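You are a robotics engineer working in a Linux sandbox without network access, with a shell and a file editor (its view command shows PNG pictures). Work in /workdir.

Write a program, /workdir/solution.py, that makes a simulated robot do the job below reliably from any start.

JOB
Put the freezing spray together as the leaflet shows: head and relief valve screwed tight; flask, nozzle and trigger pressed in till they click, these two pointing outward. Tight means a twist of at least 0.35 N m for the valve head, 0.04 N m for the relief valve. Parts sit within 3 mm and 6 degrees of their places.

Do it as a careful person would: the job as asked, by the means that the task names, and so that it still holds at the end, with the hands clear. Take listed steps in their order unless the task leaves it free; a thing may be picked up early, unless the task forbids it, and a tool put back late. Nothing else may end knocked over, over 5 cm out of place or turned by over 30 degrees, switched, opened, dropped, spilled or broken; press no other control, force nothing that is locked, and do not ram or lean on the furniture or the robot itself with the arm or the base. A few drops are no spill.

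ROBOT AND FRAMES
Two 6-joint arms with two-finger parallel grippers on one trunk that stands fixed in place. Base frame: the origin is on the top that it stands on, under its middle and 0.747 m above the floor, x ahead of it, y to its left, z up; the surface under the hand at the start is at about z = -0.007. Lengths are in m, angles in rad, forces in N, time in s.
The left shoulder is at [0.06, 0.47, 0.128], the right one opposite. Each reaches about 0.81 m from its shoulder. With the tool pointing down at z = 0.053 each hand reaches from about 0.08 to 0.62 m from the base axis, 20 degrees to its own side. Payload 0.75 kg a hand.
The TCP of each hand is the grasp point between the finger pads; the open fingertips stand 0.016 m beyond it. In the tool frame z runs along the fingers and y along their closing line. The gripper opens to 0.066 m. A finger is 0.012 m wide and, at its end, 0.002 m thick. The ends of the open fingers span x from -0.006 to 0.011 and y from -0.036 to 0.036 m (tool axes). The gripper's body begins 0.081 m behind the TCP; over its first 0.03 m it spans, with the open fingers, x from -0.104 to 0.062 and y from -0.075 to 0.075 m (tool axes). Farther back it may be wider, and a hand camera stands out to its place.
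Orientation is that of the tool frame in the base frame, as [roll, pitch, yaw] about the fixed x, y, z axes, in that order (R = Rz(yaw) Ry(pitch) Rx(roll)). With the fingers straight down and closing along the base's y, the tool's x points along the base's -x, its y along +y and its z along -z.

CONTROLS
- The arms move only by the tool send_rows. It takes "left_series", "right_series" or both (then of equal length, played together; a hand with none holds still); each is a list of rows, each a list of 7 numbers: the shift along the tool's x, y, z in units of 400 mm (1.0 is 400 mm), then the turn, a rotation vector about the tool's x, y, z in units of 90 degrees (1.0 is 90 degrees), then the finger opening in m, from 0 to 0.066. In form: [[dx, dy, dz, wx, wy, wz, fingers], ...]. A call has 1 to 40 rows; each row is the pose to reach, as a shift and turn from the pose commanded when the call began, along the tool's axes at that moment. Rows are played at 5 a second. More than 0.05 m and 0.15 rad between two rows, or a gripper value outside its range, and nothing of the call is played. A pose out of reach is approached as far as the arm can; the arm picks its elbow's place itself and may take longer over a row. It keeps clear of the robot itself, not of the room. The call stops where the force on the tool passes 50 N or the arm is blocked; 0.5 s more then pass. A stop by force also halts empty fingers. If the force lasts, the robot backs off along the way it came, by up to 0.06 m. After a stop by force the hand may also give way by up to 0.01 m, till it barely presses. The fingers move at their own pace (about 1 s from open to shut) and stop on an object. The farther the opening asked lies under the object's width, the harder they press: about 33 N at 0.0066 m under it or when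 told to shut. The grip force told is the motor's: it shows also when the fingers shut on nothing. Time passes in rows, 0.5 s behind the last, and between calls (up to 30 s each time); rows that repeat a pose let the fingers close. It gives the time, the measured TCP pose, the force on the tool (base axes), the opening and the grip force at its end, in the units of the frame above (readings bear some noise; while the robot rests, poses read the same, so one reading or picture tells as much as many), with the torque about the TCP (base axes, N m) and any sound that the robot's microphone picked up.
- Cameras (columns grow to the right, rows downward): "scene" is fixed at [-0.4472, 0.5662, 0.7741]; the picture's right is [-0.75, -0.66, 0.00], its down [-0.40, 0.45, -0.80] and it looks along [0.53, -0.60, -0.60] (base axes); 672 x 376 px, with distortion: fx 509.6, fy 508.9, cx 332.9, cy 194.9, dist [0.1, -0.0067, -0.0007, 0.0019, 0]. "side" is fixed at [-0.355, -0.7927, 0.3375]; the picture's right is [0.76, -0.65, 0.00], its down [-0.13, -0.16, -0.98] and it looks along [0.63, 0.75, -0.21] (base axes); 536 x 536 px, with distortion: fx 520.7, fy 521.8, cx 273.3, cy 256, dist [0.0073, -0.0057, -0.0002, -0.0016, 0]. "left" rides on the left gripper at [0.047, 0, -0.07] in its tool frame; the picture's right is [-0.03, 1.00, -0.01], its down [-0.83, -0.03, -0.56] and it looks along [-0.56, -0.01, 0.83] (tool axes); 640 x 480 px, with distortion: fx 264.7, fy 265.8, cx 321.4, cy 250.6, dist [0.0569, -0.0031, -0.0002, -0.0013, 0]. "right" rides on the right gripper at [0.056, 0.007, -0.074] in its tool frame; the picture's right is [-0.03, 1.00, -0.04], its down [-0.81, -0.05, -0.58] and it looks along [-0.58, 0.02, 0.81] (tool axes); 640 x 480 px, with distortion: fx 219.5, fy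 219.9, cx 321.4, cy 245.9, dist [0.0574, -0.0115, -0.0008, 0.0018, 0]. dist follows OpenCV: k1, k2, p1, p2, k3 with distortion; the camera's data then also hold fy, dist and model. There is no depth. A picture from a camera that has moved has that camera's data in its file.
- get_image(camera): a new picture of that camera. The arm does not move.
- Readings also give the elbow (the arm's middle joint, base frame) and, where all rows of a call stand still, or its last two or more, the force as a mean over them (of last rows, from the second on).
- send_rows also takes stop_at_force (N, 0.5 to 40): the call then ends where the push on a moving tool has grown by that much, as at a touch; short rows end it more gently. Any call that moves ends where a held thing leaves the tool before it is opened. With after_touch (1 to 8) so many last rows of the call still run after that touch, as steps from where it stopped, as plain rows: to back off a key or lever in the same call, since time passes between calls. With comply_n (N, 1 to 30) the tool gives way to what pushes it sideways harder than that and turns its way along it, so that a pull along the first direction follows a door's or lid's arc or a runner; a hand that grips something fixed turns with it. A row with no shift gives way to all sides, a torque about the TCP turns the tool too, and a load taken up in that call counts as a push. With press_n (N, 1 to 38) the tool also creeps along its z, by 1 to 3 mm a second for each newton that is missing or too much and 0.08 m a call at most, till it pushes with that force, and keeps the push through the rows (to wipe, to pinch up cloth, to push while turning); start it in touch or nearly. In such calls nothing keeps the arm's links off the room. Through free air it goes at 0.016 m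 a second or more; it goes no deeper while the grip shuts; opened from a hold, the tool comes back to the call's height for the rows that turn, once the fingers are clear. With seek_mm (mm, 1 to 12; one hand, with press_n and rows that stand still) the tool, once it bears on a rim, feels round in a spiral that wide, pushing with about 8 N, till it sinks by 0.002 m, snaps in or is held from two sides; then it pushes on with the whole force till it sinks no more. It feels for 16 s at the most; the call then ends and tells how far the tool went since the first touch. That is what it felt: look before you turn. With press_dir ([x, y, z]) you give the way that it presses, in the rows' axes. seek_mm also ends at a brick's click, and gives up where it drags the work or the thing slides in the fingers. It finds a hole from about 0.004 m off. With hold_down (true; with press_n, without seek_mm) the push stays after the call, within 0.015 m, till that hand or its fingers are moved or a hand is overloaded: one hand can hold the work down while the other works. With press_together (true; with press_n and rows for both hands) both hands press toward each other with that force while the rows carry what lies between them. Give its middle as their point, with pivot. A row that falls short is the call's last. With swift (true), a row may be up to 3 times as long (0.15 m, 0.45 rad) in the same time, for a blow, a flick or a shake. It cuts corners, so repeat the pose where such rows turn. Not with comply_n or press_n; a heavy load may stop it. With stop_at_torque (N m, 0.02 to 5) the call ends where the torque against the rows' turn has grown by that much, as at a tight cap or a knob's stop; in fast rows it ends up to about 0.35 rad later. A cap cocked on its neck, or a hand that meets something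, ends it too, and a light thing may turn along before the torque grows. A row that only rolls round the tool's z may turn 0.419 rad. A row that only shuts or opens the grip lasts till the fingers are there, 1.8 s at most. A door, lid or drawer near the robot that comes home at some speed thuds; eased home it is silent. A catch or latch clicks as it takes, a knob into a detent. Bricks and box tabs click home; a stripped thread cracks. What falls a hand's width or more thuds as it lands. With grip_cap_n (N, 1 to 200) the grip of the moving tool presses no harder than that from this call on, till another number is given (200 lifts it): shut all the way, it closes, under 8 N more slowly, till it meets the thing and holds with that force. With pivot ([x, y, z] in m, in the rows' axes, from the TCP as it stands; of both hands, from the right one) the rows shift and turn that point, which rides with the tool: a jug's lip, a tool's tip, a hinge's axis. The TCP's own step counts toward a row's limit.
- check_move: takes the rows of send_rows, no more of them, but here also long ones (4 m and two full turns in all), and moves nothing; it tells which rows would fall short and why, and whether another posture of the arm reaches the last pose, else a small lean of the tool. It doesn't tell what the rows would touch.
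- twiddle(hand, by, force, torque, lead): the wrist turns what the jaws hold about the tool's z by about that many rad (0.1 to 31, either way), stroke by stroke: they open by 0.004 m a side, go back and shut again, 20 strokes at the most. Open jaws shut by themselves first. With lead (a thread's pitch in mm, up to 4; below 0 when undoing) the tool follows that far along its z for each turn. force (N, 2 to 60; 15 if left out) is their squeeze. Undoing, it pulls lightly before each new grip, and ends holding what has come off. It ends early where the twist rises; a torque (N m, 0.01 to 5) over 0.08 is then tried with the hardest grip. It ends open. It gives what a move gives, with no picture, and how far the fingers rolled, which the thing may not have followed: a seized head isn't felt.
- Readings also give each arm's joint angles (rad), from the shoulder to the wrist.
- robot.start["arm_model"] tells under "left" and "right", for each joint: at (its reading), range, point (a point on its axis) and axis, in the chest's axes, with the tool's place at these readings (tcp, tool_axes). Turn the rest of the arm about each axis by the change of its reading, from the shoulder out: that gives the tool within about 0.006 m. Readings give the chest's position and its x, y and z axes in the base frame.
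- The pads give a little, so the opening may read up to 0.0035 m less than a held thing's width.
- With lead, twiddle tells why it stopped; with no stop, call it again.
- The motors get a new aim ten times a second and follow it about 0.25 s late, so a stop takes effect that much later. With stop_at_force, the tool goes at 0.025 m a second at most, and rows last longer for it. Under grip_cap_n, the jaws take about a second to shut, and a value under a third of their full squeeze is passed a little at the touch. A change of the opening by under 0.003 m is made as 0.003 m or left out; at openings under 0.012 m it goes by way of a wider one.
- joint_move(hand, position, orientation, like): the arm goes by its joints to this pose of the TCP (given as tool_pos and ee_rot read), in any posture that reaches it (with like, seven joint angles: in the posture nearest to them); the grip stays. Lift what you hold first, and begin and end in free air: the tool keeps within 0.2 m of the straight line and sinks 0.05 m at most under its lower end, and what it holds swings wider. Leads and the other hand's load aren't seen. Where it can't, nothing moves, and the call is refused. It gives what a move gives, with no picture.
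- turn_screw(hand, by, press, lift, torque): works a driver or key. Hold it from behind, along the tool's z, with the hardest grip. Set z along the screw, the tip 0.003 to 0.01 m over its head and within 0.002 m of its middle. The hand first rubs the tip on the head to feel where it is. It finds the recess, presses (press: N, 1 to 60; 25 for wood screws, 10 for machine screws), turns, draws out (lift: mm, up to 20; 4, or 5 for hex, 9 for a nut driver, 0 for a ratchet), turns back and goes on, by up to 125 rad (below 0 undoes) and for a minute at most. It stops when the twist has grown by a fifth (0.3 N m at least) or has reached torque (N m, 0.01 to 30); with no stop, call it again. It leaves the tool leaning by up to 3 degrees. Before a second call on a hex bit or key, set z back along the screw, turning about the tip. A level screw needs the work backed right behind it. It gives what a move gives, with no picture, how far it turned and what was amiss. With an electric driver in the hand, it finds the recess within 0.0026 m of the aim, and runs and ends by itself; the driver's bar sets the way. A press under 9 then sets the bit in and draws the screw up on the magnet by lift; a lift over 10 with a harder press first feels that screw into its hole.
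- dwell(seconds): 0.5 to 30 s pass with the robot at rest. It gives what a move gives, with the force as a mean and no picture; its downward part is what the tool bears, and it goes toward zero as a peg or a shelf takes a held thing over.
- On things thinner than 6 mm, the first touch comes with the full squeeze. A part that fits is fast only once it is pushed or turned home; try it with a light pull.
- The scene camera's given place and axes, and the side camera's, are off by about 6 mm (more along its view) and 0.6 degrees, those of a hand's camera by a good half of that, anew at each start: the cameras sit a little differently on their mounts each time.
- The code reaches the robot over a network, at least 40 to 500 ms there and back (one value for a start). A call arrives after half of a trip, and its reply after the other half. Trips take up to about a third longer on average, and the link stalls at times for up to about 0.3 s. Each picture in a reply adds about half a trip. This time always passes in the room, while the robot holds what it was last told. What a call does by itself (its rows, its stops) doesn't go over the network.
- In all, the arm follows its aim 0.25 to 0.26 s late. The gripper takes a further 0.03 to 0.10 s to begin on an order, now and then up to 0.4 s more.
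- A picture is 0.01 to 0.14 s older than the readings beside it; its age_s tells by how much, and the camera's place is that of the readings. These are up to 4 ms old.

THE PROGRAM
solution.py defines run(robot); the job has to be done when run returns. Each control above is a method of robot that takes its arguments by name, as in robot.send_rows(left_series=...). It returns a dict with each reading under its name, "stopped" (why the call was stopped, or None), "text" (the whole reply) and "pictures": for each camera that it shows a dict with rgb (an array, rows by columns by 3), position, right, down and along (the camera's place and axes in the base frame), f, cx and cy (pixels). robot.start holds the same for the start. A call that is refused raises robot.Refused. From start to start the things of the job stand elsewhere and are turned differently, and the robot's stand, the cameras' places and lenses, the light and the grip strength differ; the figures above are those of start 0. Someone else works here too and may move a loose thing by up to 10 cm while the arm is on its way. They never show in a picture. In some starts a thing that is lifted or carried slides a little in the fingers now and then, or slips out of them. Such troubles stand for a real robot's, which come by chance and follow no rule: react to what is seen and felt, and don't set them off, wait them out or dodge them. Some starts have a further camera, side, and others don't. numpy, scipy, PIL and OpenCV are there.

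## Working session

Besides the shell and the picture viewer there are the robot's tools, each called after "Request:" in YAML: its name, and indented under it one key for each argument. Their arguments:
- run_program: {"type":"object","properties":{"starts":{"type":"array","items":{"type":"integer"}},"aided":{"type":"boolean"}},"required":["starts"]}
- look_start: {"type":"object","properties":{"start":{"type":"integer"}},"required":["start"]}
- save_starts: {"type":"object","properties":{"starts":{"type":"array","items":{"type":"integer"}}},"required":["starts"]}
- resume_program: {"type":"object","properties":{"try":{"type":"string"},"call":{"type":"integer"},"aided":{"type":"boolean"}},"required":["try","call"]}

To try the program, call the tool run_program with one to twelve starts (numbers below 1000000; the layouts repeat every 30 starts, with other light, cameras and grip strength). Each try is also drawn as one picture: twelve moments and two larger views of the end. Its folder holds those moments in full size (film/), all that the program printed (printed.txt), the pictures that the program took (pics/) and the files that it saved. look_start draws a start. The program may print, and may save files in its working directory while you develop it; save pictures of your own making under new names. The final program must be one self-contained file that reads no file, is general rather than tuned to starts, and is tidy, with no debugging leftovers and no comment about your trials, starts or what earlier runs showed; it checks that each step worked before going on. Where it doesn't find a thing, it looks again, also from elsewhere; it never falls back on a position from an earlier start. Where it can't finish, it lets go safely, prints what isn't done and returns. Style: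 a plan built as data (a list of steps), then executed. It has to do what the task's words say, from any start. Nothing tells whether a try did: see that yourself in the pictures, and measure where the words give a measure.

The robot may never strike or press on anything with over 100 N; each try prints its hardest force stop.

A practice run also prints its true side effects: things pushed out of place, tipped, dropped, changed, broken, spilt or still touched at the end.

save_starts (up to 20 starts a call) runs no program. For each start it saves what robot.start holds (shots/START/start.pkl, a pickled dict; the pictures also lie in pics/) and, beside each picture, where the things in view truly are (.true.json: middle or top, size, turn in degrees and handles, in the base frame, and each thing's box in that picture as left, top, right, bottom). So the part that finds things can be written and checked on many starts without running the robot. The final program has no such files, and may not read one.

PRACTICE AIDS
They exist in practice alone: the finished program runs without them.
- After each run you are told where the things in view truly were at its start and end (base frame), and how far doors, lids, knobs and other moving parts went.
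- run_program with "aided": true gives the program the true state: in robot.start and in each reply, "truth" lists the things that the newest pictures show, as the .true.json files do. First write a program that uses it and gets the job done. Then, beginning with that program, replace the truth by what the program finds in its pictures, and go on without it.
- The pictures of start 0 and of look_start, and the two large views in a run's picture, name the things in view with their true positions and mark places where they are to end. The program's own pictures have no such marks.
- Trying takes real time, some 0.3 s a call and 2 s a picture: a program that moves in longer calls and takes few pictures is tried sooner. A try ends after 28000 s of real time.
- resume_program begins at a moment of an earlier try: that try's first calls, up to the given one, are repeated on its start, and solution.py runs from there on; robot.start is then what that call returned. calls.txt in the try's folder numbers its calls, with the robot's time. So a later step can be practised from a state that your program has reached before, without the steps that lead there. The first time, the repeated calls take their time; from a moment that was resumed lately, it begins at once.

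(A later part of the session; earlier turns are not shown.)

View /workdir/w/lay.png

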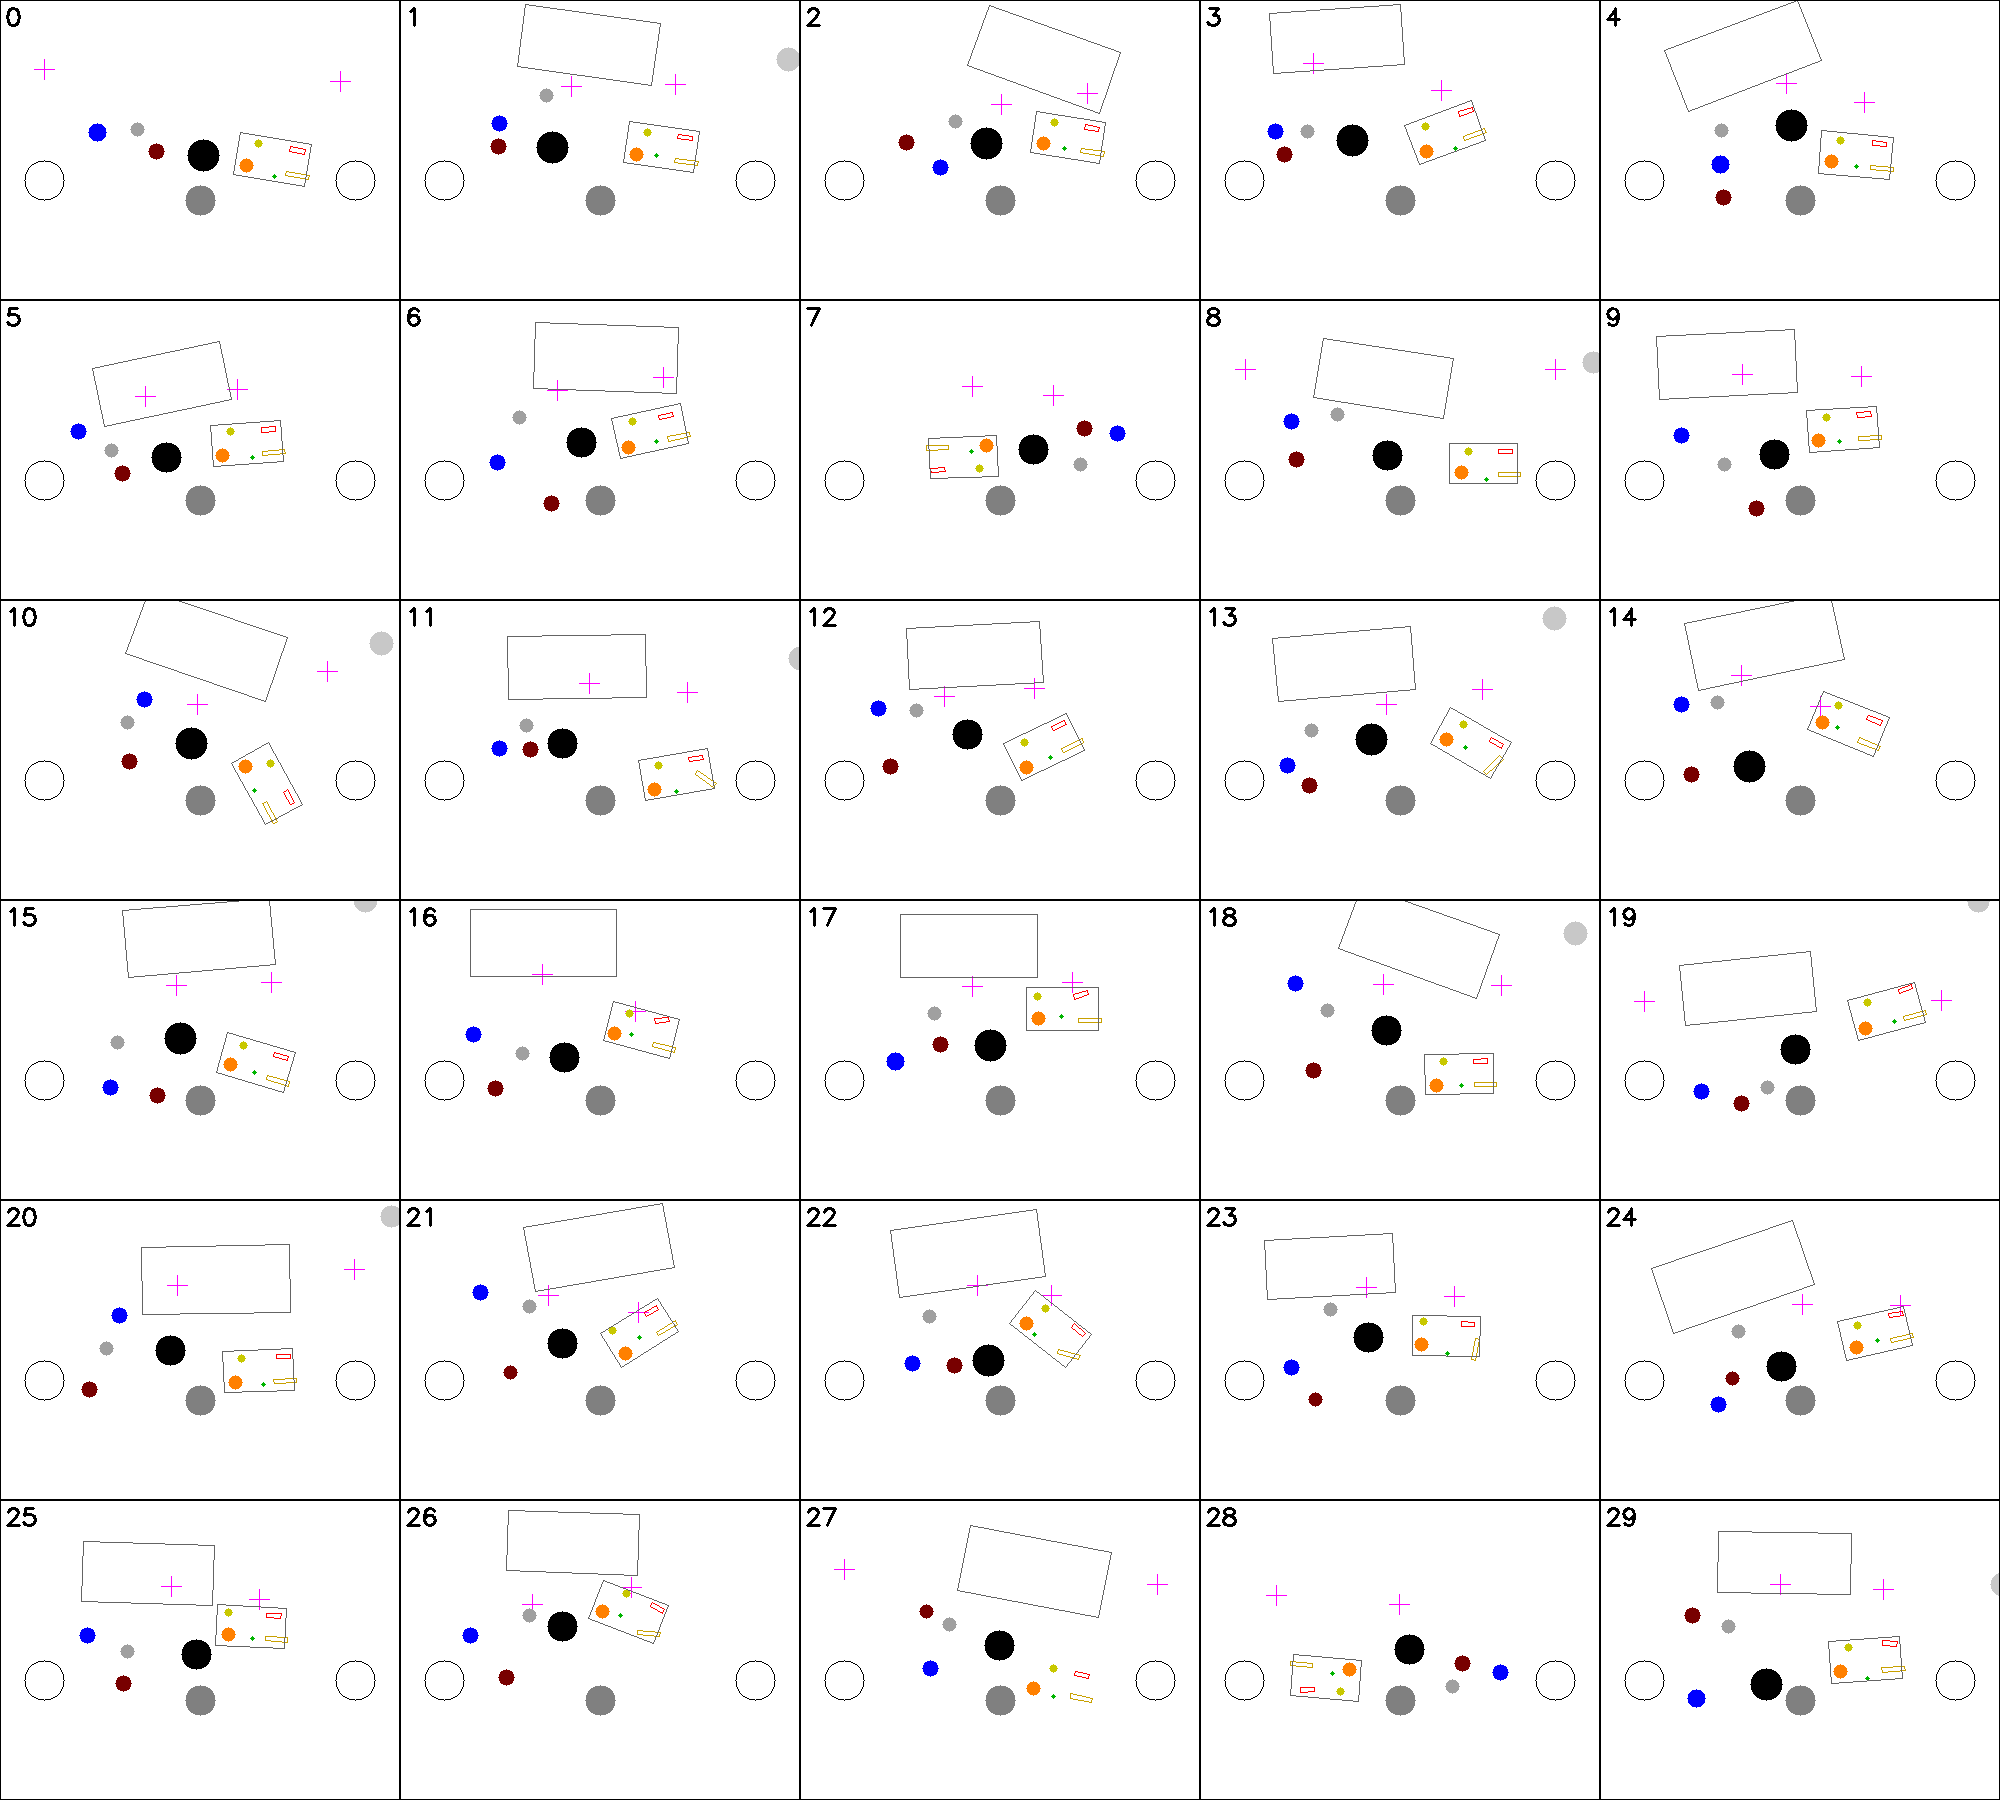

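View /workdir/w/m1.png

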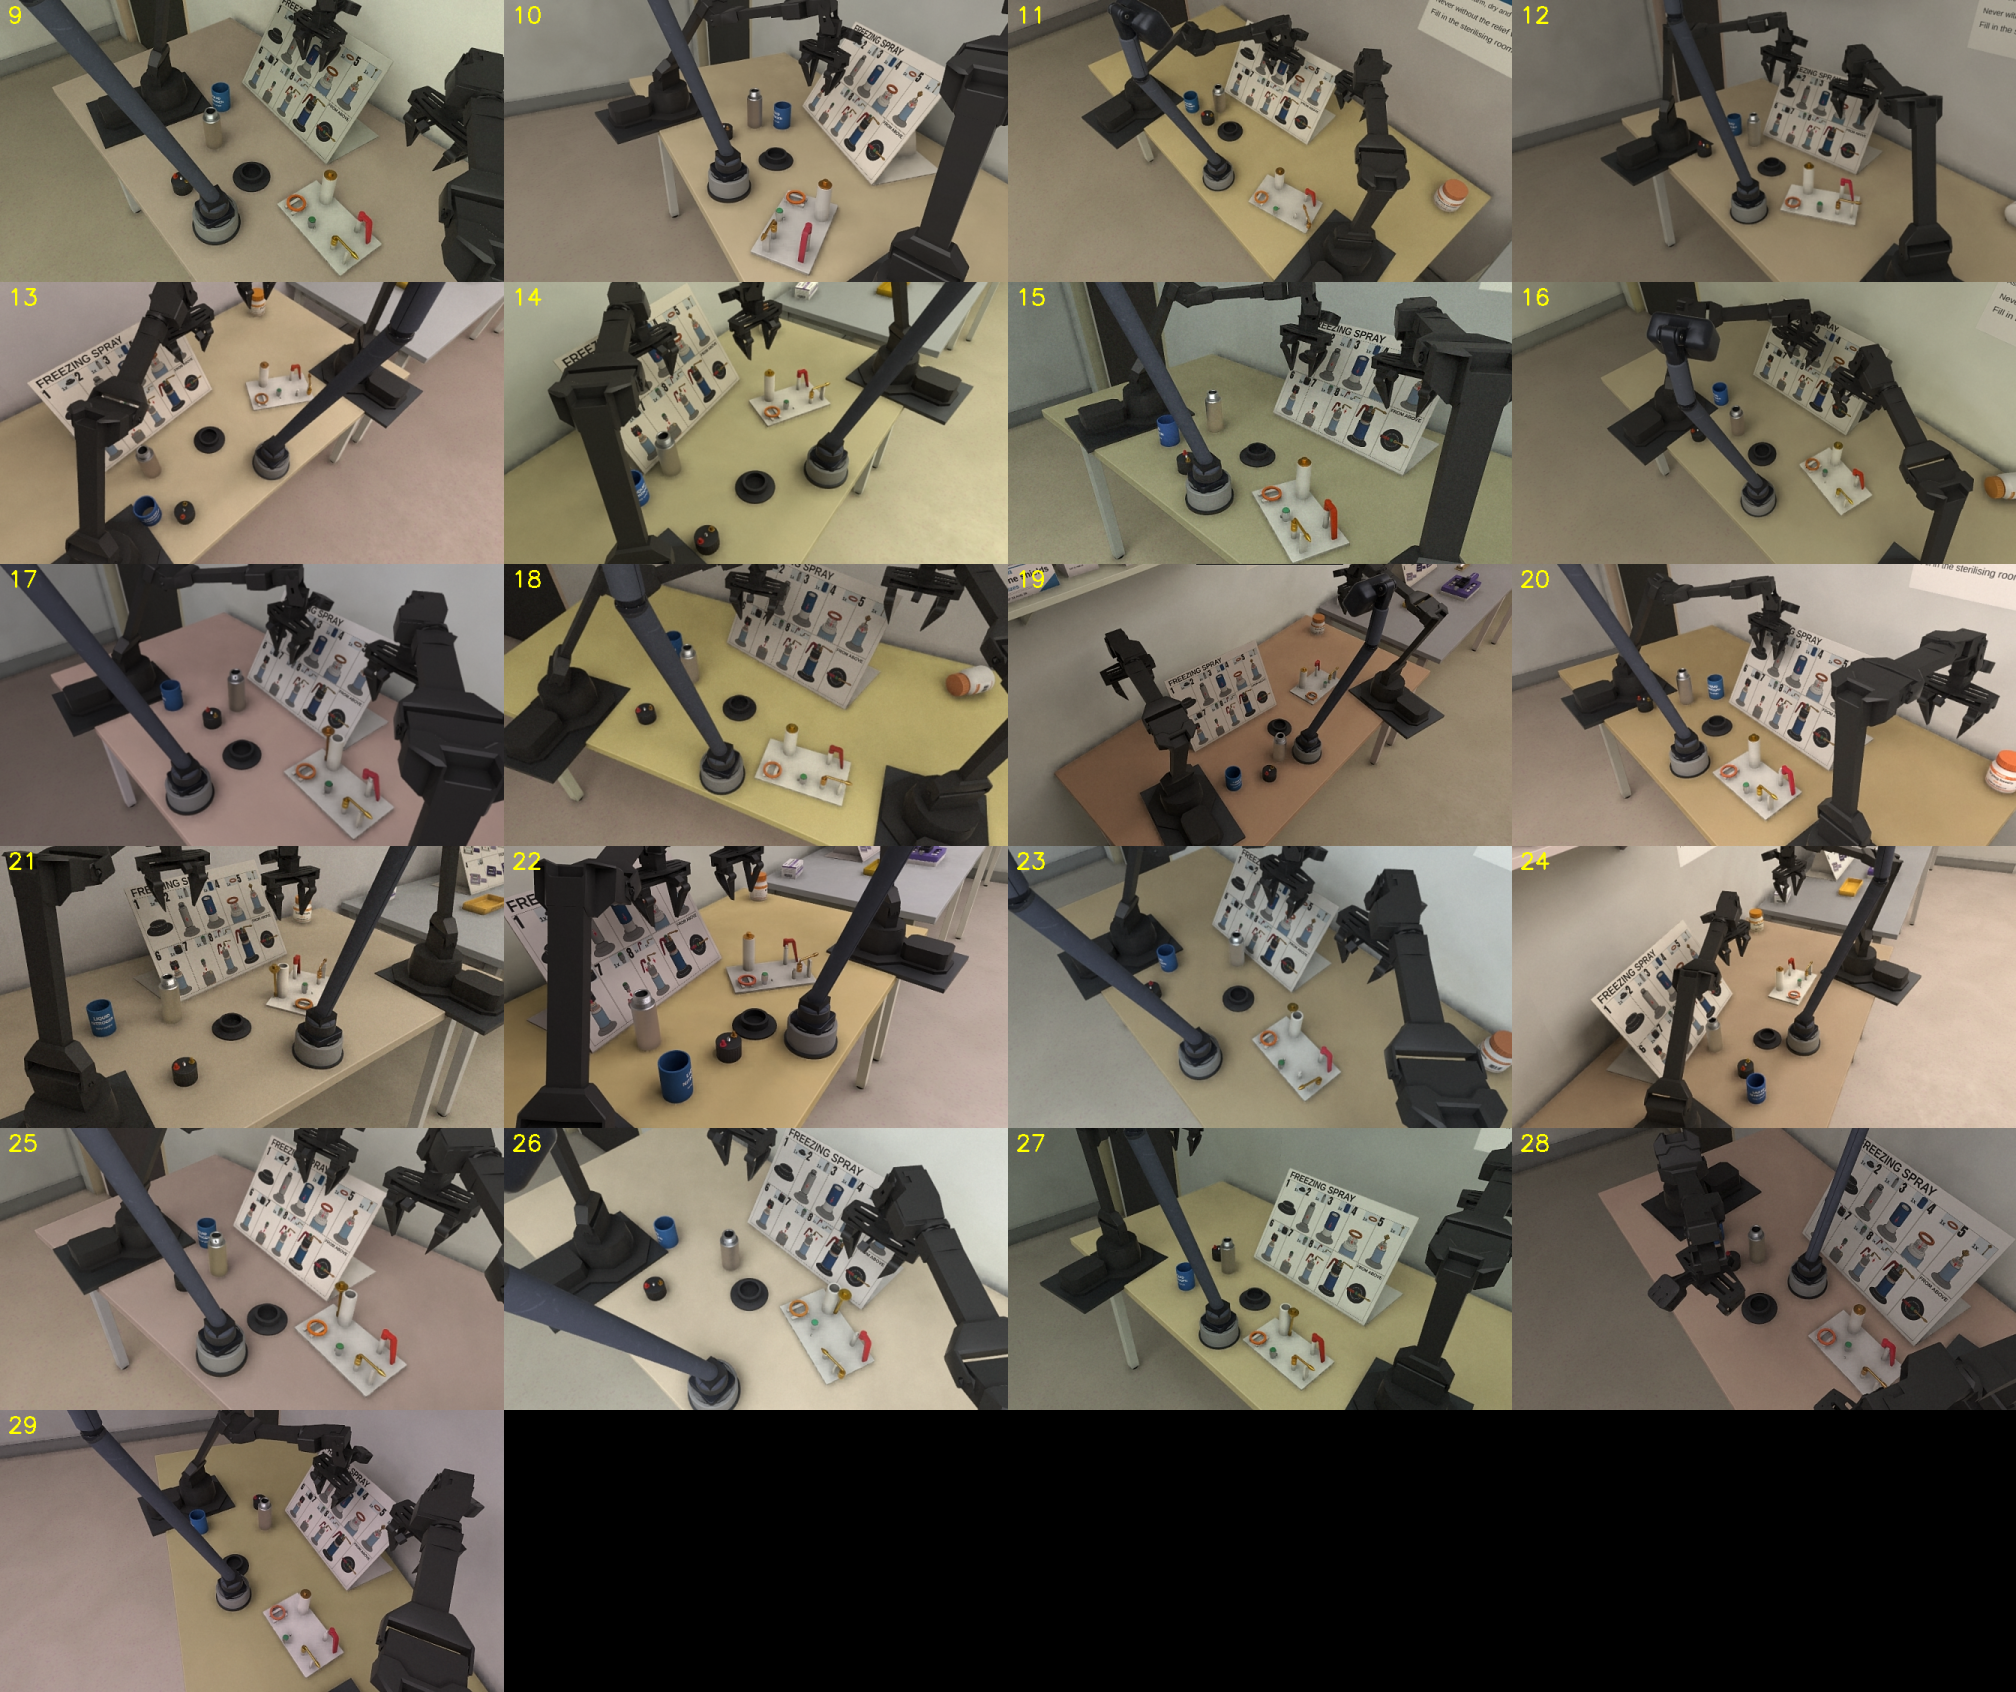

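Request:
save_starts:
  starts: [30,47,51,53,55,37,41,77,1017]

```text
shots/30: start.pkl, pics/000_scene.true.json, pics/000_right.true.json, pics/000_left.true.json, pics/000_side.true.json
shots/47: start.pkl, pics/000_scene.true.json, pics/000_right.true.json, pics/000_left.true.json, pics/000_side.true.json
shots/51: start.pkl, pics/000_scene.true.json, pics/000_right.true.json, pics/000_left.true.json, pics/000_side.true.json
shots/53: start.pkl, pics/000_scene.true.json, pics/000_right.true.json, pics/000_left.true.json, pics/000_side.true.json
shots/55: start.pkl, pics/000_scene.true.json, pics/000_right.true.json, pics/000_left.true.json, pics/000_side.true.json
shots/37: start.pkl, pics/000_scene.true.json, pics/000_right.true.json, pics/000_left.true.json, pics/000_side.true.json
shots/41: start.pkl, pics/000_scene.true.json, pics/000_right.true.json, pics/000_left.true.json, pics/000_side.true.json
shots/77: start.pkl, pics/000_scene.true.json, pics/000_right.true.json, pics/000_left.true.json, pics/000_side.true.json
shots/1017: start.pkl, pics/000_scene.true.json, pics/000_right.true.json, pics/000_left.true.json, pics/000_side.true.json
```

```bash
cd /workdir; cat > w/st.py <<'E'
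import json,glob,pickle,numpy as np,cv2
def truth(i):
    T={}
    for f in glob.glob(f'/workdir/shots/{i}/pics/*.true.json'):
        for t in json.load(open(f))['things']: T[t['name']]=t
    return T
if __name__=='__main__':
  for i in list(range(30))+[30,47,77,1017,51,53,55,37,41]:
    T=truth(i)
    if 'spray parts stand' not in T: print(i,'nostand',T['dip tube']); continue
    s=T['spray parts stand']; a=np.radians(s['yaw']); R=np.array([[np.cos(a),np.sin(a)],[-np.sin(a),np.cos(a)]]); k=s['size'][0]/.22
    o=f"{i:3d} k={k:.3f}"
    for n in('dip tube','seal ring','relief valve','spray nozzle','spray trigger'):
        if n not in T: continue
        t=T[n]; o+=f" |{np.round(R@(np.array(t['centre'][:2])-s['centre'][:2])*1000/k).astype(int)}"
        if n[:5]=='spray': o+=f" y{(t['yaw']-s['yaw']+180)%360-180:.0f}"
        if t.get('tilt'): o+=f" T{t['tilt']}"
    print(o)
  tiles=[]
  for i in [17,21,23,25,26,27,7,11,13,16,19,22]:
    best=None
    for c in('scene','side'):
        for t in json.load(open(f'shots/{i}/pics/000_{c}.true.json'))['things']:
            if t['name']=='relief valve' or t['name']=='spray parts stand':
                cam=json.load(open(f'shots/{i}/pics/000_{c}.json'))
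                p=np.array(truth(i).get('spray parts stand',t)['centre'])-cam['position']; z=p@cam['along']
                u=int(cam['cx']+cam['f']*(p@cam['right'])/z); v=int(cam['cy']+cam['f']*(p@cam['down'])/z); r=cam['f']*.125/z
        im=cv2.imread(f'shots/{i}/pics/000_{c}.png')
        s=160/r
        tl=cv2.warpAffine(im,np.array([[s,0,160-s*u],[0,s,140-s*v]]),(320,280),flags=cv2.INTER_CUBIC)
        cv2.putText(tl,str(i),(5,25),0,.8,(0,255,255),2); tiles.append(tl)
  cv2.imwrite('w/z.png',np.vstack([np.hstack(tiles[r*6:r*6+6]) for r in range(4)]))
E
python3 w/st.py
```

```text
  0 k=0.995 |[-50  40] |[-75 -33] |[ 16 -51] |[ 84 -35] y0 |[70 40] y-180
  1 k=0.973 |[-50  40] |[-72 -33] |[-11 -28] |[ 84 -35] y0 |[70 40] y-180
  2 k=0.964 |[-50  39] |[-73 -31] |[ -5 -35] |[ 83 -35] y0 |[70 40] y-180
  3 k=0.977 |[-50  40] |[-73 -34] |[ 13 -58] |[ 84 -36] y0 |[83 39] y178
  4 k=0.986 |[-50  40] |[-73 -27] |[  6 -33] |[ 83 -34] y0 |[70 41] y-180
  5 k=0.959 |[-49  40] |[-79 -32] |[ 16 -47] |[ 83 -35] y0 |[71 39] y-180
  6 k=0.964 |[-50  40] |[-78 -35] |[ 12 -38] |[ 84 -36] y0 |[56 36] y-180
  7 k=0.936 |[-50  40] |[-77 -35] |[-26 -16] |[ 83 -34] y0 |[84 39] y-178 T4
  8 k=0.936 |[-50  40] |[-73 -29] |[ 10 -51] |[ 83 -35] y0 |[70 40] y-180
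  9 k=0.959 |[-51  40] |[-79 -30] |[-14 -38] |[ 83 -34] y0 |[70 41] y-180
 10 k=0.973 |[-49  40] |[-80 -33] |[  0 -45] |[ 83 -35] y0 |[70 40] y-180
 11 k=0.955 |[-50  40] |[-77 -33] |[-10 -52] |[ 89 -30] y135 T1 |[70 40] y-180
 12 k=0.959 |[-50  40] |[-79 -34] |[  3 -40] |[ 83 -36] y0 |[71 39] y-180
 13 k=0.968 |[-50  39] |[-72 -30] |[ -9 -22] |[ 96 -26] y74 |[70 39] y-180
 14 k=0.977 |[-50  41] |[-75 -27] |[-26 -24] |[ 84 -35] y0 |[71 41] y-180
 15 k=0.968 |[-50  39] |[-75 -28] |[  6 -31] |[ 83 -36] y0 |[70 40] y-180
 16 k=0.945 |[-50  40] |[-80 -32] |[-28 -22] |[ 84 -35] y0 |[55 48] y-158 T4
 17 k=1.000 |[-76  39] T5 |[-72 -29] |[ -4 -24] |[ 83 -35] y0 |[56 43] y-162 T3
 18 k=0.945 |[-50  40] |[-73 -35] |[  7 -38] |[ 83 -35] y0 |[71 40] y-180
 19 k=0.964 |[-49  40] |[-77 -34] |[ 17 -38] |[ 83 -35] y0 |[76 52] y-172
 20 k=0.964 |[-51  40] |[-73 -34] |[ 13 -44] |[ 83 -35] y0 |[81 41] y178
 21 k=0.927 |[-71  55] T5 |[-77 -33] |[-10 -12] |[ 83 -34] y0 |[70 40] y-180
 22 k=0.977 |[-51  40] |[-71 -32] |[-28 -44] |[ 93 -27] y22 |[71 50] y176
 23 k=0.932 |[-74  47] T4 |[-79 -29] |[  5 -56] |[ 95 -42] y-99 |[70 40] y-180
 24 k=0.927 |[-51  39] |[-71 -32] |[  3 -25] |[ 83 -35] y0 |[81 44] y173 T2
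 25 k=0.950 |[-75  41] T5 |[-71 -29] |[  5 -37] |[ 83 -36] y0 |[71 40] y-180
 26 k=0.959 |[-28  51] T5 |[-79 -28] |[-21 -20] |[ 84 -41] y-165 |[80 44] y174
27 nostand {'name': 'dip tube', 'centre': [0.094, -0.162, 0.058], 'size': [0.028, 0.028, 0.097], 'yaw': -141.0, 'tilt': 4, 'foot_top_z': [0.008, 0.108]}
 28 k=0.941 |[-50  40] |[-74 -34] |[-18 -14] |[ 83 -35] y0 |[57 43] y-173 T4
 29 k=0.986 |[-50  40] |[-80 -30] |[  2 -57] |[ 83 -35] y0 |[77 44] y171
 30 k=0.995 |[-50  40] |[-75 -33] |[ 16 -51] |[ 84 -35] y0 |[70 40] y-180
 47 k=1.000 |[-76  39] T5 |[-72 -29] |[ -4 -24] |[ 83 -36] y0 |[56 44] y-164 T2
 77 k=1.000 |[-76  39] T5 |[-72 -29] |[ -4 -24] |[ 83 -36] y0 |[56 43] y-162 T3
1017 nostand {'name': 'dip tube', 'centre': [0.094, -0.162, 0.058], 'size': [0.028, 0.028, 0.097], 'yaw': -141.0, 'tilt': 4, 'foot_top_z': [0.008, 0.108]}
 51 k=0.927 |[-71  55] T5 |[-77 -33] |[-10 -12] |[ 83 -34] y0 |[70 40] y-180
 53 k=0.932 |[-73  47] T4 |[-79 -29] |[  5 -56] |[ 95 -42] y-99 |[70 40] y-180
 55 k=0.950 |[-75  41] T5 |[-71 -29] |[  5 -37] |[ 83 -36] y0 |[71 40] y-180
 37 k=0.936 |[-50  40] |[-77 -35] |[-26 -16] |[ 83 -34] y0 |[84 39] y-178 T5
 41 k=0.955 |[-50  40] |[-77 -33] |[-10 -52] |[ 89 -30] y135 T1 |[70 41] y-180
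```

View /workdir/w/z.png

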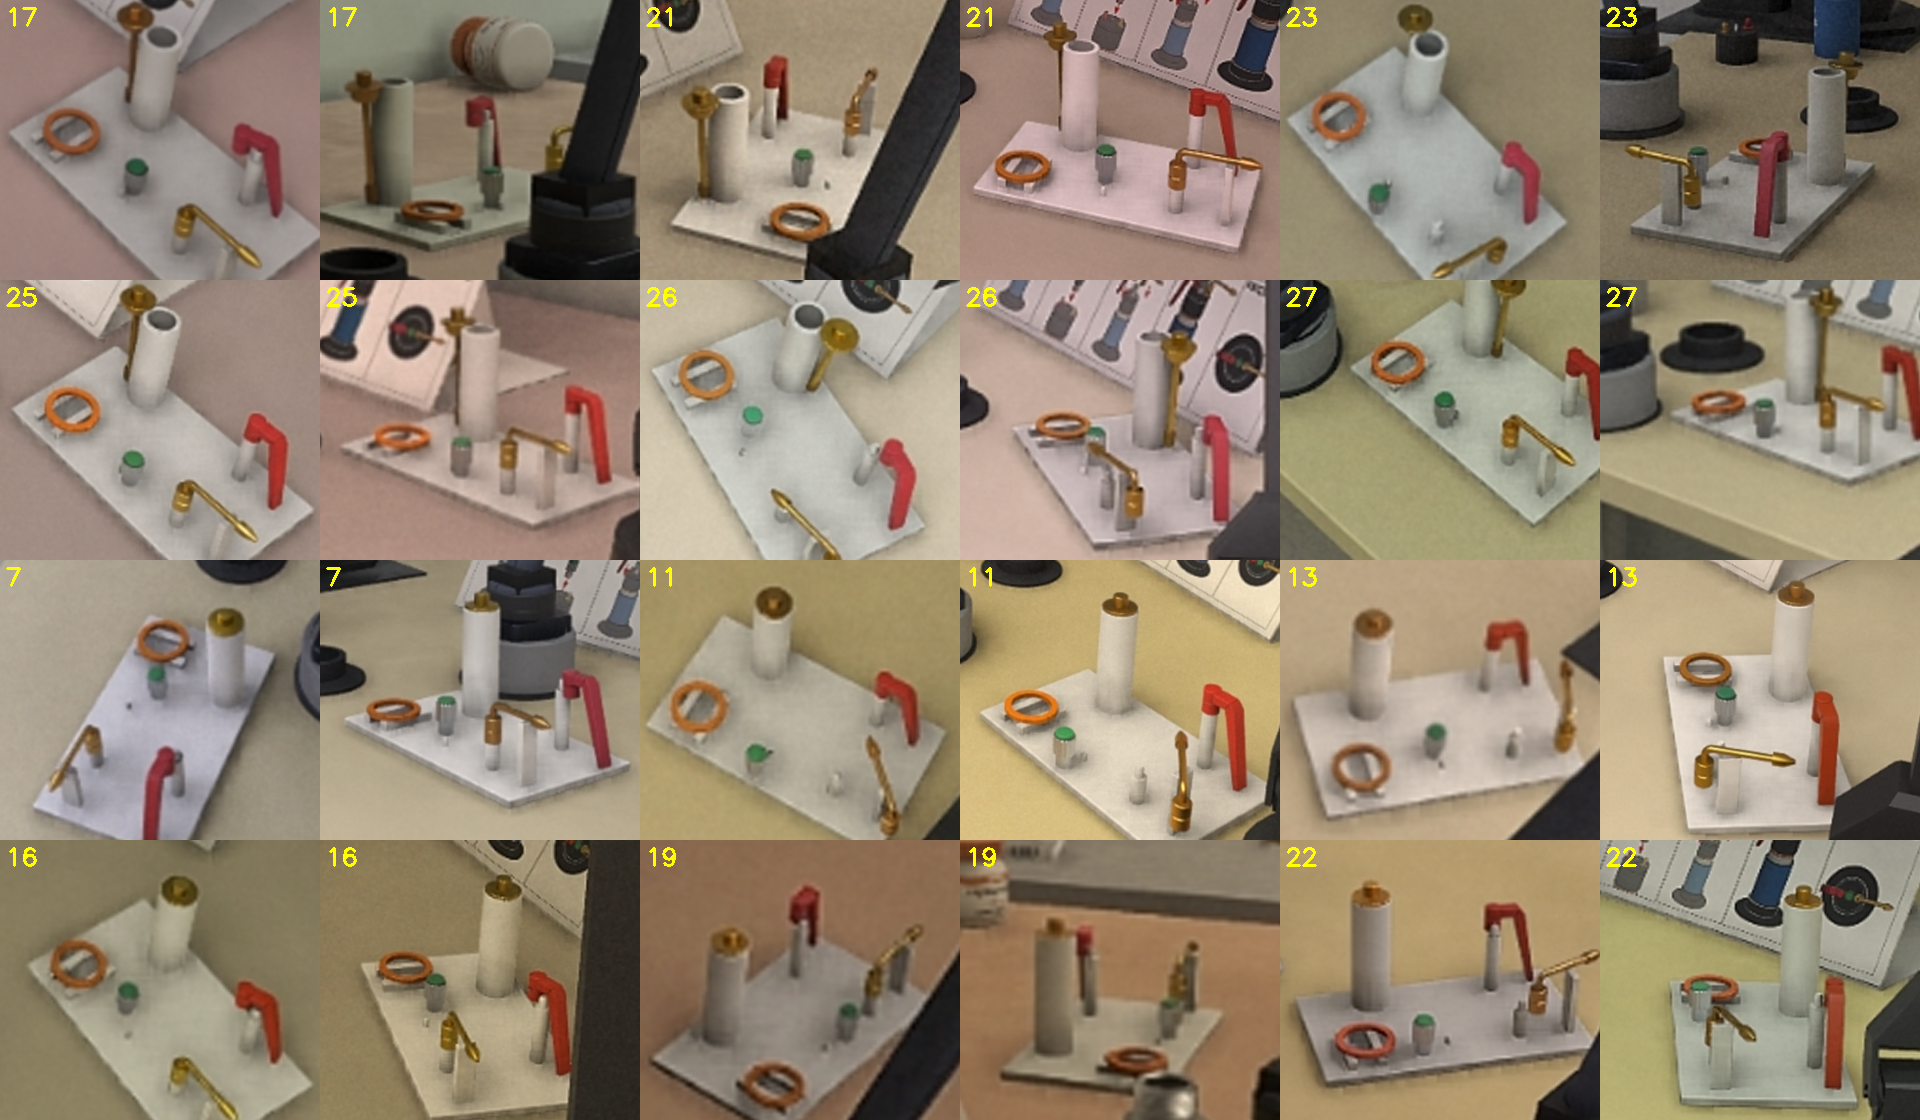

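```bash
cd /workdir; cat > w/base.py <<'E'
import numpy as np, cv2, pickle, os, time
from scipy.spatial.transform import Rotation as Ro
np.set_printoptions(precision=4,suppress=True,linewidth=200)
def down(yaw,tilt=0.):
    # yaw: direction in which the camera looks; tilt>0: fingers point forward
    return (Ro.from_euler('z',yaw)*Ro.from_euler('y',-tilt)).as_matrix()@np.diag([-1.,1,-1])
class X:
    def __init__(s,robot):
        s.r=robot; s.last=robot.start; s.log=[]; s.pics=[]
        s.cmd={h:s.pose(h) for h in('left','right')}; s.g={h:s.last[h+'_opening'] for h in('left','right')}
    def pose(s,h): return np.array(s.last[h+'_tool_pos']),Ro.from_euler('xyz',s.last[h+'_ee_rot']).as_matrix()
    def rec(s,r,tag):
        if 'left_tool_pos' in r: s.last=r
        s.log.append(dict(r,tag=tag,cmd=dict(s.cmd))); return r
    def go(s,h,p=None,R=None,g=None,step=.03,hold=1,**kw):
        p0,R0=s.cmd[h]; p=p0 if p is None else np.array(p,float); R=R0 if R is None else R
        if g is not None: s.g[h]=g
        d=R0.T@(p-p0); w=Ro.from_matrix(R0.T@R).as_rotvec()
        n=int(max(1,np.ceil(np.linalg.norm(d)/step),np.ceil(np.linalg.norm(w)/.12)))
        rows=[[*(d*min(1,k/n)/.4),*(w*min(1,k/n)/(np.pi/2)),s.g[h]] for k in range(1,n+1+hold)]
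        r=s.r.send_rows(**{h+'_series':[[float(x) for x in a] for a in rows]},**kw); s.cmd[h]=(p,R); s.rec(r,'go '+h)
        q,Q=s.pose(h)
        print(len(s.log),h,'t',r['time'],'to',p,'err',np.round((q-p)*1000,1),np.round(np.degrees(Ro.from_matrix(Q@R.T).as_rotvec()),1),'F',r[h+'_ft_force'],'op',r[h+'_opening'],r['stopped'],list(r.get('pictures',{})))
        return r
    def pic(s,c): return s.rec(s.r.get_image(camera=c),'pic '+c)
    def save(s): pickle.dump([s.r.start]+s.log,open('log.pkl','wb'))
E
cat w/base.py - > solution.py <<'E'
def run(robot):
    x=X(robot)
    print(os.getcwd(),[a for a in dir(robot) if a[0]!='_'])
    print(robot.start['truth'] if len(str(robot.start['truth']))<600 else str(robot.start['truth'])[:600])
    try:
        r=x.go('left'); print(r['text'],list(r))
        x.go('left'); x.go('right')
        r=x.pic('left'); print(r['text'],list(r))
        x.go('left',[.22,.36,.2],down(-1.0)); x.pic('left')
        x.go('left',[.17,.25,.2],down(-1.2)); x.pic('left')
        x.go('left',[.205,.312,.12],down(-1.2)); x.pic('left')
        x.go('left',[.205,.312,.17],down(-1.2))
        x.go('left',[.213,.189,.17],down(-1.2)); x.pic('left')
        x.go('left',[.14,.12,.17],down(-2.2))
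        x.go('left',[.14,.12,.09],down(-2.2)); x.pic('left')
        x.go('left',[.134,0,.07],down(-1.5)); x.pic('left'); x.pic('side'); x.pic('scene')
        x.go('left',[.134,0,.2],down(-1.5)); x.pic('left')
        x.go('left',[.22,.07,.2],down(-.2,.4)); x.pic('left')
        x.go('left',[.2,.3,.25],down(-1.))
        x.go('right',[.2,-.33,.2],down(1.0)); x.pic('right')
        x.go('right',[.1,-.3,.2],down(1.4)); x.pic('right')
        x.go('right',[.15,-.29,.11],down(1.4)); x.pic('right')
        x.go('right',[.074,-.28,.1],down(1.4)); x.pic('right')
        x.go('right',[.07,-.227,.075],down(1.4)); x.pic('right')
        x.go('right',[.1,-.141,.06],down(1.4)); x.pic('right'); x.pic('side')
        x.go('right',[.1,-.141,.15],down(1.4))
        x.go('right',[.171,-.178,.15],down(1.4)); x.pic('right')
        x.go('right',[.134,-.01,.15],down(1.4)); x.pic('right')
        r=robot.check_move(right_series=[[0,0,-.1*k,0,0,0,.066] for k in range(1,5)]); print(r)
        x.pic('side'); x.pic('scene')
    finally: x.save()
E
```

```text
(no output)
```

Request:
run_program:
  starts: [0]
  aided: true

```text
start 0: the program ran to its end; ended at 45 s after 46 calls; force stops 0; side effects: none; picture: runs/004_start0/film.png
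truly, at the start (base frame, m): spray foot middle [0.134, -0.01, 0.006], turned -97.0 degrees; insulating sleeve middle [0.205, 0.312, 0.031], turned -121.0 degrees; seal ring middle [0.104, -0.141, 0.011]; dip tube middle [0.171, -0.178, 0.057], turned -103.0 degrees; spray flask middle [0.213, 0.189, 0.056], turned -133.0 degrees; valve head middle [0.148, 0.131, 0.018], turned -88.0 degrees; relief valve middle [0.07, -0.227, 0.017], turned -145.0 degrees; spray nozzle middle [0.074, -0.296, 0.041], turned -100.0 degrees; spray trigger middle [0.15, -0.296, 0.037], turned 80.0 degrees; drying beads tub middle [0.449, -0.695, 0.038], turned -134.0 degrees; spray parts stand middle [0.123, -0.22, 0.045], turned -100.0 degrees
truly, at the end (base frame, m): spray foot middle [0.134, -0.01, 0.006], turned -97.0 degrees; insulating sleeve middle [0.205, 0.312, 0.031], turned -121.0 degrees; seal ring middle [0.104, -0.141, 0.011]; dip tube middle [0.171, -0.178, 0.057], turned -103.0 degrees; spray flask middle [0.213, 0.189, 0.056], turned -133.0 degrees; valve head middle [0.148, 0.131, 0.018], turned -88.0 degrees; relief valve middle [0.07, -0.227, 0.017], turned -145.0 degrees; spray nozzle middle [0.074, -0.296, 0.041], turned -100.0 degrees; spray trigger middle [0.15, -0.296, 0.037], turned 80.0 degrees; spray parts stand middle [0.123, -0.22, 0.045], turned -100.0 degrees; leaflet middle [0.443, 0.026, 0.123], turned -84.0 degrees
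2.2] [ 0.2 -0.8 -0. ] F [-1.3, 1.1, 7.2] op 0.066 None []
32 right t 35.7 to [ 0.074 -0.28   0.1  ] err [ 4.7 -1.6 -1.1] [-0.8 -0.6 -0.1] F [3.0, 10.2, 2.6] op 0.066 None []
34 right t 37.1 to [ 0.07  -0.227  0.075] err [ 4.  -6.1 -0.9] [-0.6 -0.6 -0.1] F [1.0, -10.8, 0.9] op 0.066 None []
36 right t 38.9 to [ 0.1   -0.141  0.06 ] err [ 2.9 -6.3 -4.4] [-0.6 -0.6 -0.1] F [-2.7, -11.6, 0.2] op 0.066 None []
39 right t 40.6 to [ 0.1   -0.141  0.15 ] err [  3.3  -3.4 -16.4] [-2.1 -0.5 -0.2] F [0.2, 0.6, -9.1] op 0.066 None []
40 right t 42.1 to [ 0.171 -0.178  0.15 ] err [ 3.1  0.  -8.2] [-1.3 -0.3  0. ] F [3.6, 14.3, 0.1] op 0.066 None []
42 right t 44.3 to [ 0.134 -0.01   0.15 ] err [ 3.4 -4.3 -5.6] [-0.5 -0.7 -0. ] F [-1.8, -18.6, -5.4] op 0.066 None []
{'stopped': None, 'text': 'every row is in reach', 'every row is in reach': '', 'truth': [{'name': 'spray foot', 'centre': [0.134, -0.01, 0.006], 'size': [0.1, 0.1, 0.026], 'yaw': -97.0, 'tilt': 0, 'foot_top_z': [-0.007, 0.019]}, {'name': 'insulating sleeve', 'centre': [0.205, 0.312, 0.031], 'size': [0.055, 0.055, 0.075], 'yaw': -121.0, 'tilt': 0, 'foot_top_z': [-0.007, 0.068]}, {'name': 'seal ring', 'centre': [0.104, -0.141, 0.011], 'corners': [[0.12, -0.156, 0.013], [0.118, -0.124, 0.013], [0.091, -0.124, 0.01], [0.088, -0.156, 0.013]], 'top_z': 0.013}, {'name': 'dip tube', 'centre': [0.171, -0.178, 0.057], 'size': [0.03, 0.03, 0.105], 'yaw': -103.0, 'tilt': 0, 'foot_top_z': [0.005, 0.11]}, {'name': 'spray flask', 'centre': [0.213, 0.189, 0.056], 'size': [0.048, 0.048, 0.127], 'yaw': -133.0, 'tilt': 0, 'foot_top_z': [-0.007, 0.12]}, {'name': 'valve head', 'centre': [0.148, 0.131, 0.018], 'size': [0.052, 0.052, 0.049], 'yaw': -88.0, 'tilt': 0, 'foot_top_z': [-0.007, 0.042]}, {'name': 'relief valve', 'centre': [0.07, -0.227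, 0.017], 'size': [0.018, 0.018, 0.031], 'yaw': -145.0, 'tilt': 0, 'foot_top_z': [0.001, 0.032]}, {'name': 'spray nozzle', 'centre': [0.074, -0.296, 0.041], 'size': [0.071, 0.014, 0.037], 'yaw': -100.0, 'tilt': 0, 'foot_top_z': [0.023, 0.06]}, {'name': 'spray trigger', 'centre': [0.15, -0.296, 0.037], 'size': [0.045, 0.014, 0.072], 'yaw': 80.0, 'tilt': 0, 'foot_top_z': [0.001, 0.073]}, {'name': 'spray parts stand', 'centre': [0.123, -0.22, 0.045], 'size': [0.219, 0.129, 0.104], 'yaw': -100.0, 'tilt': 0, 'foot_top_z': [-0.007, 0.097]}, {'name': 'leaflet', 'centre': [0.443, 0.026, 0.123], 'size': [0.412, 0.189, 0.26], 'yaw': -84.0, 'tilt': 0, 'foot_top_z': [-0.007, 0.253]}], 'pictures': {}}
```

```bash
cd /workdir; ls runs/004_start0 runs/004_start0/pics | head -30; cut -c1-400 runs/004_start0/printed.txt | head -70
```

```text
runs/004_start0:
calls.txt
film
film.png
log.pkl
pics
printed.txt
solution.py

runs/004_start0/pics:
000_left.json
000_left.png
000_right.json
000_right.png
000_scene.json
000_scene.png
000_side.json
000_side.png
004_left.json
004_left.png
007_left.json
007_left.png
009_left.json
009_left.png
011_left.json
011_left.png
015_left.json
015_left.png
019_left.json
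019_left.png
/workdir/runs/004_start0 ['Refused', 'start']
[{'name': 'spray foot', 'centre': [0.134, -0.01, 0.006], 'size': [0.1, 0.1, 0.026], 'yaw': -97.0, 'tilt': 0, 'foot_top_z': [-0.007, 0.019]}, {'name': 'insulating sleeve', 'centre': [0.205, 0.312, 0.031], 'size': [0.055, 0.055, 0.075], 'yaw': -121.0, 'tilt': 0, 'foot_top_z': [-0.007, 0.068]}, {'name': 'seal ring', 'centre': [0.104, -0.141, 0.011], 'corners': [[0.12, -0.156, 0.013], [0.118, -0.124, 
1 left t 1.0 to [0.3963 0.4704 0.2544] err [-0.2  0.1  0. ] [0. 0. 0.] F [-4.2, 0.8, -4.0] op 0.066 None []
time: 1.0
left_tool_pos: [0.3961, 0.4705, 0.2544]
left_ee_rot: [3.138, -0.012, 3.138]
left_ft_force: [-4.2, 0.8, -4.0]
left_mean force: [-3.69, -0.35, -2.97]
left_wrist_torque: [0.01, -0.31, 0.01]
left_opening: 0.066
left_gripper_force: 0.0
left_joint angles: [0.0, -0.066, 0.0, 1.56, -0.003, 1.66, -0.003]
left_elbow: [0.0992, 0.47, 0.4309]
right_tool_pos: [0.359, -0.4271, 0.2587]
right_ee_rot: [-3.14, -0.009, -3.141]
right_ft_force: [-1.3, -1.6, -1.0]
right_mean force: [-0.65, -0.73, -0.85]
right_wrist_torque: [0.1, -0.13, 0.02]
right_opening: 0.066
right_gripper_force: 0.0
right_joint angles: [0.143, -0.18, 0.0, 1.669, 0.0, 1.662, 0.141]
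right_elbow: [0.065, -0.469, 0.4341]
left joints allow a turn about the tool's z of: [2.967, -2.967]
chest position: [-0.0, -0.0002, 0.1281]
chest axes: [[1.0, 0.0, 0.0], [0.0, 1.0, 0.0], [0.0, 0.0, 1.0]] ['stopped', 'text', 'time', 'left_tool_pos', 'left_ee_rot', 'left_ft_force', 'left_mean force', 'left_wrist_torque', 'left_opening', 'left_gripper_force', 'left_joint angles', 'left_elbow', 'right_tool_pos', 'right_ee_rot', 'right_ft_force', 'right_mean force', 'right_wrist_torque', 'right_opening', 'right_gripper_force', 'right_joint
2 left t 2.0 to [0.3963 0.4704 0.2544] err [-0.2  0.1  0. ] [0. 0. 0.] F [-5.4, -0.1, -3.4] op 0.066 None []
3 right t 3.1 to [ 0.3588 -0.4272  0.2587] err [0.2 0.1 0. ] [0. 0. 0.] F [-1.0, -1.6, -1.5] op 0.066 None []
taken ['stopped', 'text', 'taken', 'truth', 'pictures']
5 left t 5.9 to [0.22 0.36 0.2 ] err [2.4 1.7 0.1] [0.6 0.  0.3] F [9.5, -4.3, 7.4] op 0.066 None []
7 left t 7.9 to [0.17 0.25 0.2 ] err [-1.4  2.2 -3.2] [ 0.8 -0.5  0.1] F [-3.8, 10.7, -6.1] op 0.066 None []
9 left t 9.7 to [0.205 0.312 0.12 ] err [ 3.2 -1.7 -1.6] [ 0.9 -0.2  0.1] F [7.5, -10.4, 3.5] op 0.066 None []
11 left t 11.1 to [0.205 0.312 0.17 ] err [ 1.7 -0.1 -8.2] [1.3 0.1 0.2] F [-0.3, -2.0, -10.2] op 0.066 None []
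12 left t 12.9 to [0.213 0.189 0.17 ] err [-1.4  4.3 -4.6] [ 0.8 -0.4  0. ] F [-5.6, 12.7, -4.5] op 0.066 None []
14 left t 15.7 to [0.14 0.12 0.17] err [ 2.8  2.4 -5. ] [ 0.6 -0.7  0.4] F [-2.3, 14.5, -5.0] op 0.066 None []
15 left t 17.1 to [0.14 0.12 0.09] err [ 1.4 -0.8  1.9] [ 0.1 -0.7  0.1] F [1.1, -2.2, 6.9] op 0.066 None []
17 left t 19.4 to [0.134 0.    0.07 ] err [ 1.9  2.5 -3.1] [ 1.  -0.8  0. ] F [-1.5, 19.5, -0.5] op 0.066 None []
21 left t 21.8 to [0.134 0.    0.2  ] err [  1.9  -0.3 -21.2] [ 2.9 -0.6  0.3] F [0.5, 2.1, -9.7] op 0.066 None []
23 left t 25.2 to [0.22 0.07 0.2 ] err [  0.6  -4.3 -11.4] [ 1.9 -0.3 -0.1] F [3.3, -16.3, 2.7] op 0.066 None []
25 left t 27.8 to [0.2  0.3  0.25] err [ 1.3 -2.  -1.9] [ 0.5 -0.5  0.2] F [7.3, -10.0, 6.1] op 0.066 None []
26 right t 30.4 to [ 0.2  -0.33  0.2 ] err [ 2.   0.6 -1.4] [-0.8  0.2 -0.3] F [8.9, 7.1, 6.0] op 0.066 None []
28 right t 32.2 to [ 0.1 -0.3  0.2] err [ 2.2  1.8 -2.3] [-0.5 -0.7 -0.1] F [4.3, 10.2, 4.5] op 0.066 None []
30 right t 34.1 to [ 0.15 -0.29  0.11] err [1.1 2.4 2.2] [ 0.2 -0.8 -0. ] F [-1.3, 1.1, 7.2] op 0.066 None []
32 right t 35.7 to [ 0.074 -0.28   0.1  ] err [ 4.7 -1.6 -1.1] [-0.8 -0.6 -0.1] F [3.0, 10.2, 2.6] op 0.066 None []
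34 right t 37.1 to [ 0.07  -0.227  0.075] err [ 4.  -6.1 -0.9] [-0.6 -0.6 -0.1] F [1.0, -10.8, 0.9] op 0.066 None []
36 right t 38.9 to [ 0.1   -0.141  0.06 ] err [ 2.9 -6.3 -4.4] [-0.6 -0.6 -0.1] F [-2.7, -11.6, 0.2] op 0.066 None []
39 right t 40.6 to [ 0.1   -0.141  0.15 ] err [  3.3  -3.4 -16.4] [-2.1 -0.5 -0.2] F [0.2, 0.6, -9.1] op 0.066 None []
40 right t 42.1 to [ 0.171 -0.178  0.15 ] err [ 3.1  0.  -8.2] [-1.3 -0.3  0. ] F [3.6, 14.3, 0.1] op 0.066 None []
42 right t 44.3 to [ 0.134 -0.01   0.15 ] err [ 3.4 -4.3 -5.6] [-0.5 -0.7 -0. ] F [-1.8, -18.6, -5.4] op 0.066 None []
{'stopped': None, 'text': 'every row is in reach', 'every row is in reach': '', 'truth': [{'name': 'spray foot', 'centre': [0.134, -0.01, 0.006], 'size': [0.1, 0.1, 0.026], 'yaw': -97.0, 'tilt': 0, 'foot_top_z': [-0.007, 0.019]}, {'name': 'insulating sleeve', 'centre': [0.205, 0.312, 0.031], 'size': [0.055, 0.055, 0.075], 'yaw': -121.0, 'tilt': 0, 'foot_top_z': [-0.007, 0.068]}, {'name': 'seal rin
```

```bash
cd /workdir; cat > w/mont.py <<'E'
import sys,cv2,numpy as np,os
# usage: mont.py out cols scale files...
out,cols,sc=sys.argv[1],int(sys.argv[2]),float(sys.argv[3]); fs=sys.argv[4:]
W,H=int(640*sc),int(480*sc); T=[]
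for f in fs:
    im=cv2.imread(f); s=min(W/im.shape[1],H/im.shape[0]); im=cv2.resize(im,None,fx=s,fy=s,interpolation=cv2.INTER_AREA if s<1 else cv2.INTER_CUBIC)
    t=np.zeros((H,W,3),np.uint8); t[:min(H,im.shape[0]),:min(W,im.shape[1])]=im[:H,:W]; cv2.putText(t,os.path.basename(f)[:-4],(5,18),0,.55,(0,255,255),1); T.append(t)
while len(T)%cols: T.append(np.zeros((H,W,3),np.uint8))
cv2.imwrite(out,np.vstack([np.hstack(T[i:i+cols]) for i in range(0,len(T),cols)]))
E
cd runs/004_start0/pics; ls *.png | tr '\n' ' '; python3 /workdir/w/mont.py /workdir/w/a.png 3 1 $(ls *left.png | tail -8) $(ls *side.png | sed -n 2p); python3 /workdir/w/mont.py /workdir/w/b.png 3 1 $(ls *right.png | tail -8) $(ls *side.png | sed -n 3p)
```

```text
000_left.png 000_right.png 000_scene.png 000_side.png 004_left.png 007_left.png 009_left.png 011_left.png 015_left.png 019_left.png 021_left.png 022_side.png 023_scene.png 025_left.png 028_left.png 032_right.png 034_right.png 036_right.png 039_right.png 041_right.png 043_right.png 044_side.png 048_right.png 050_right.png 052_side.png 053_scene.png 
```

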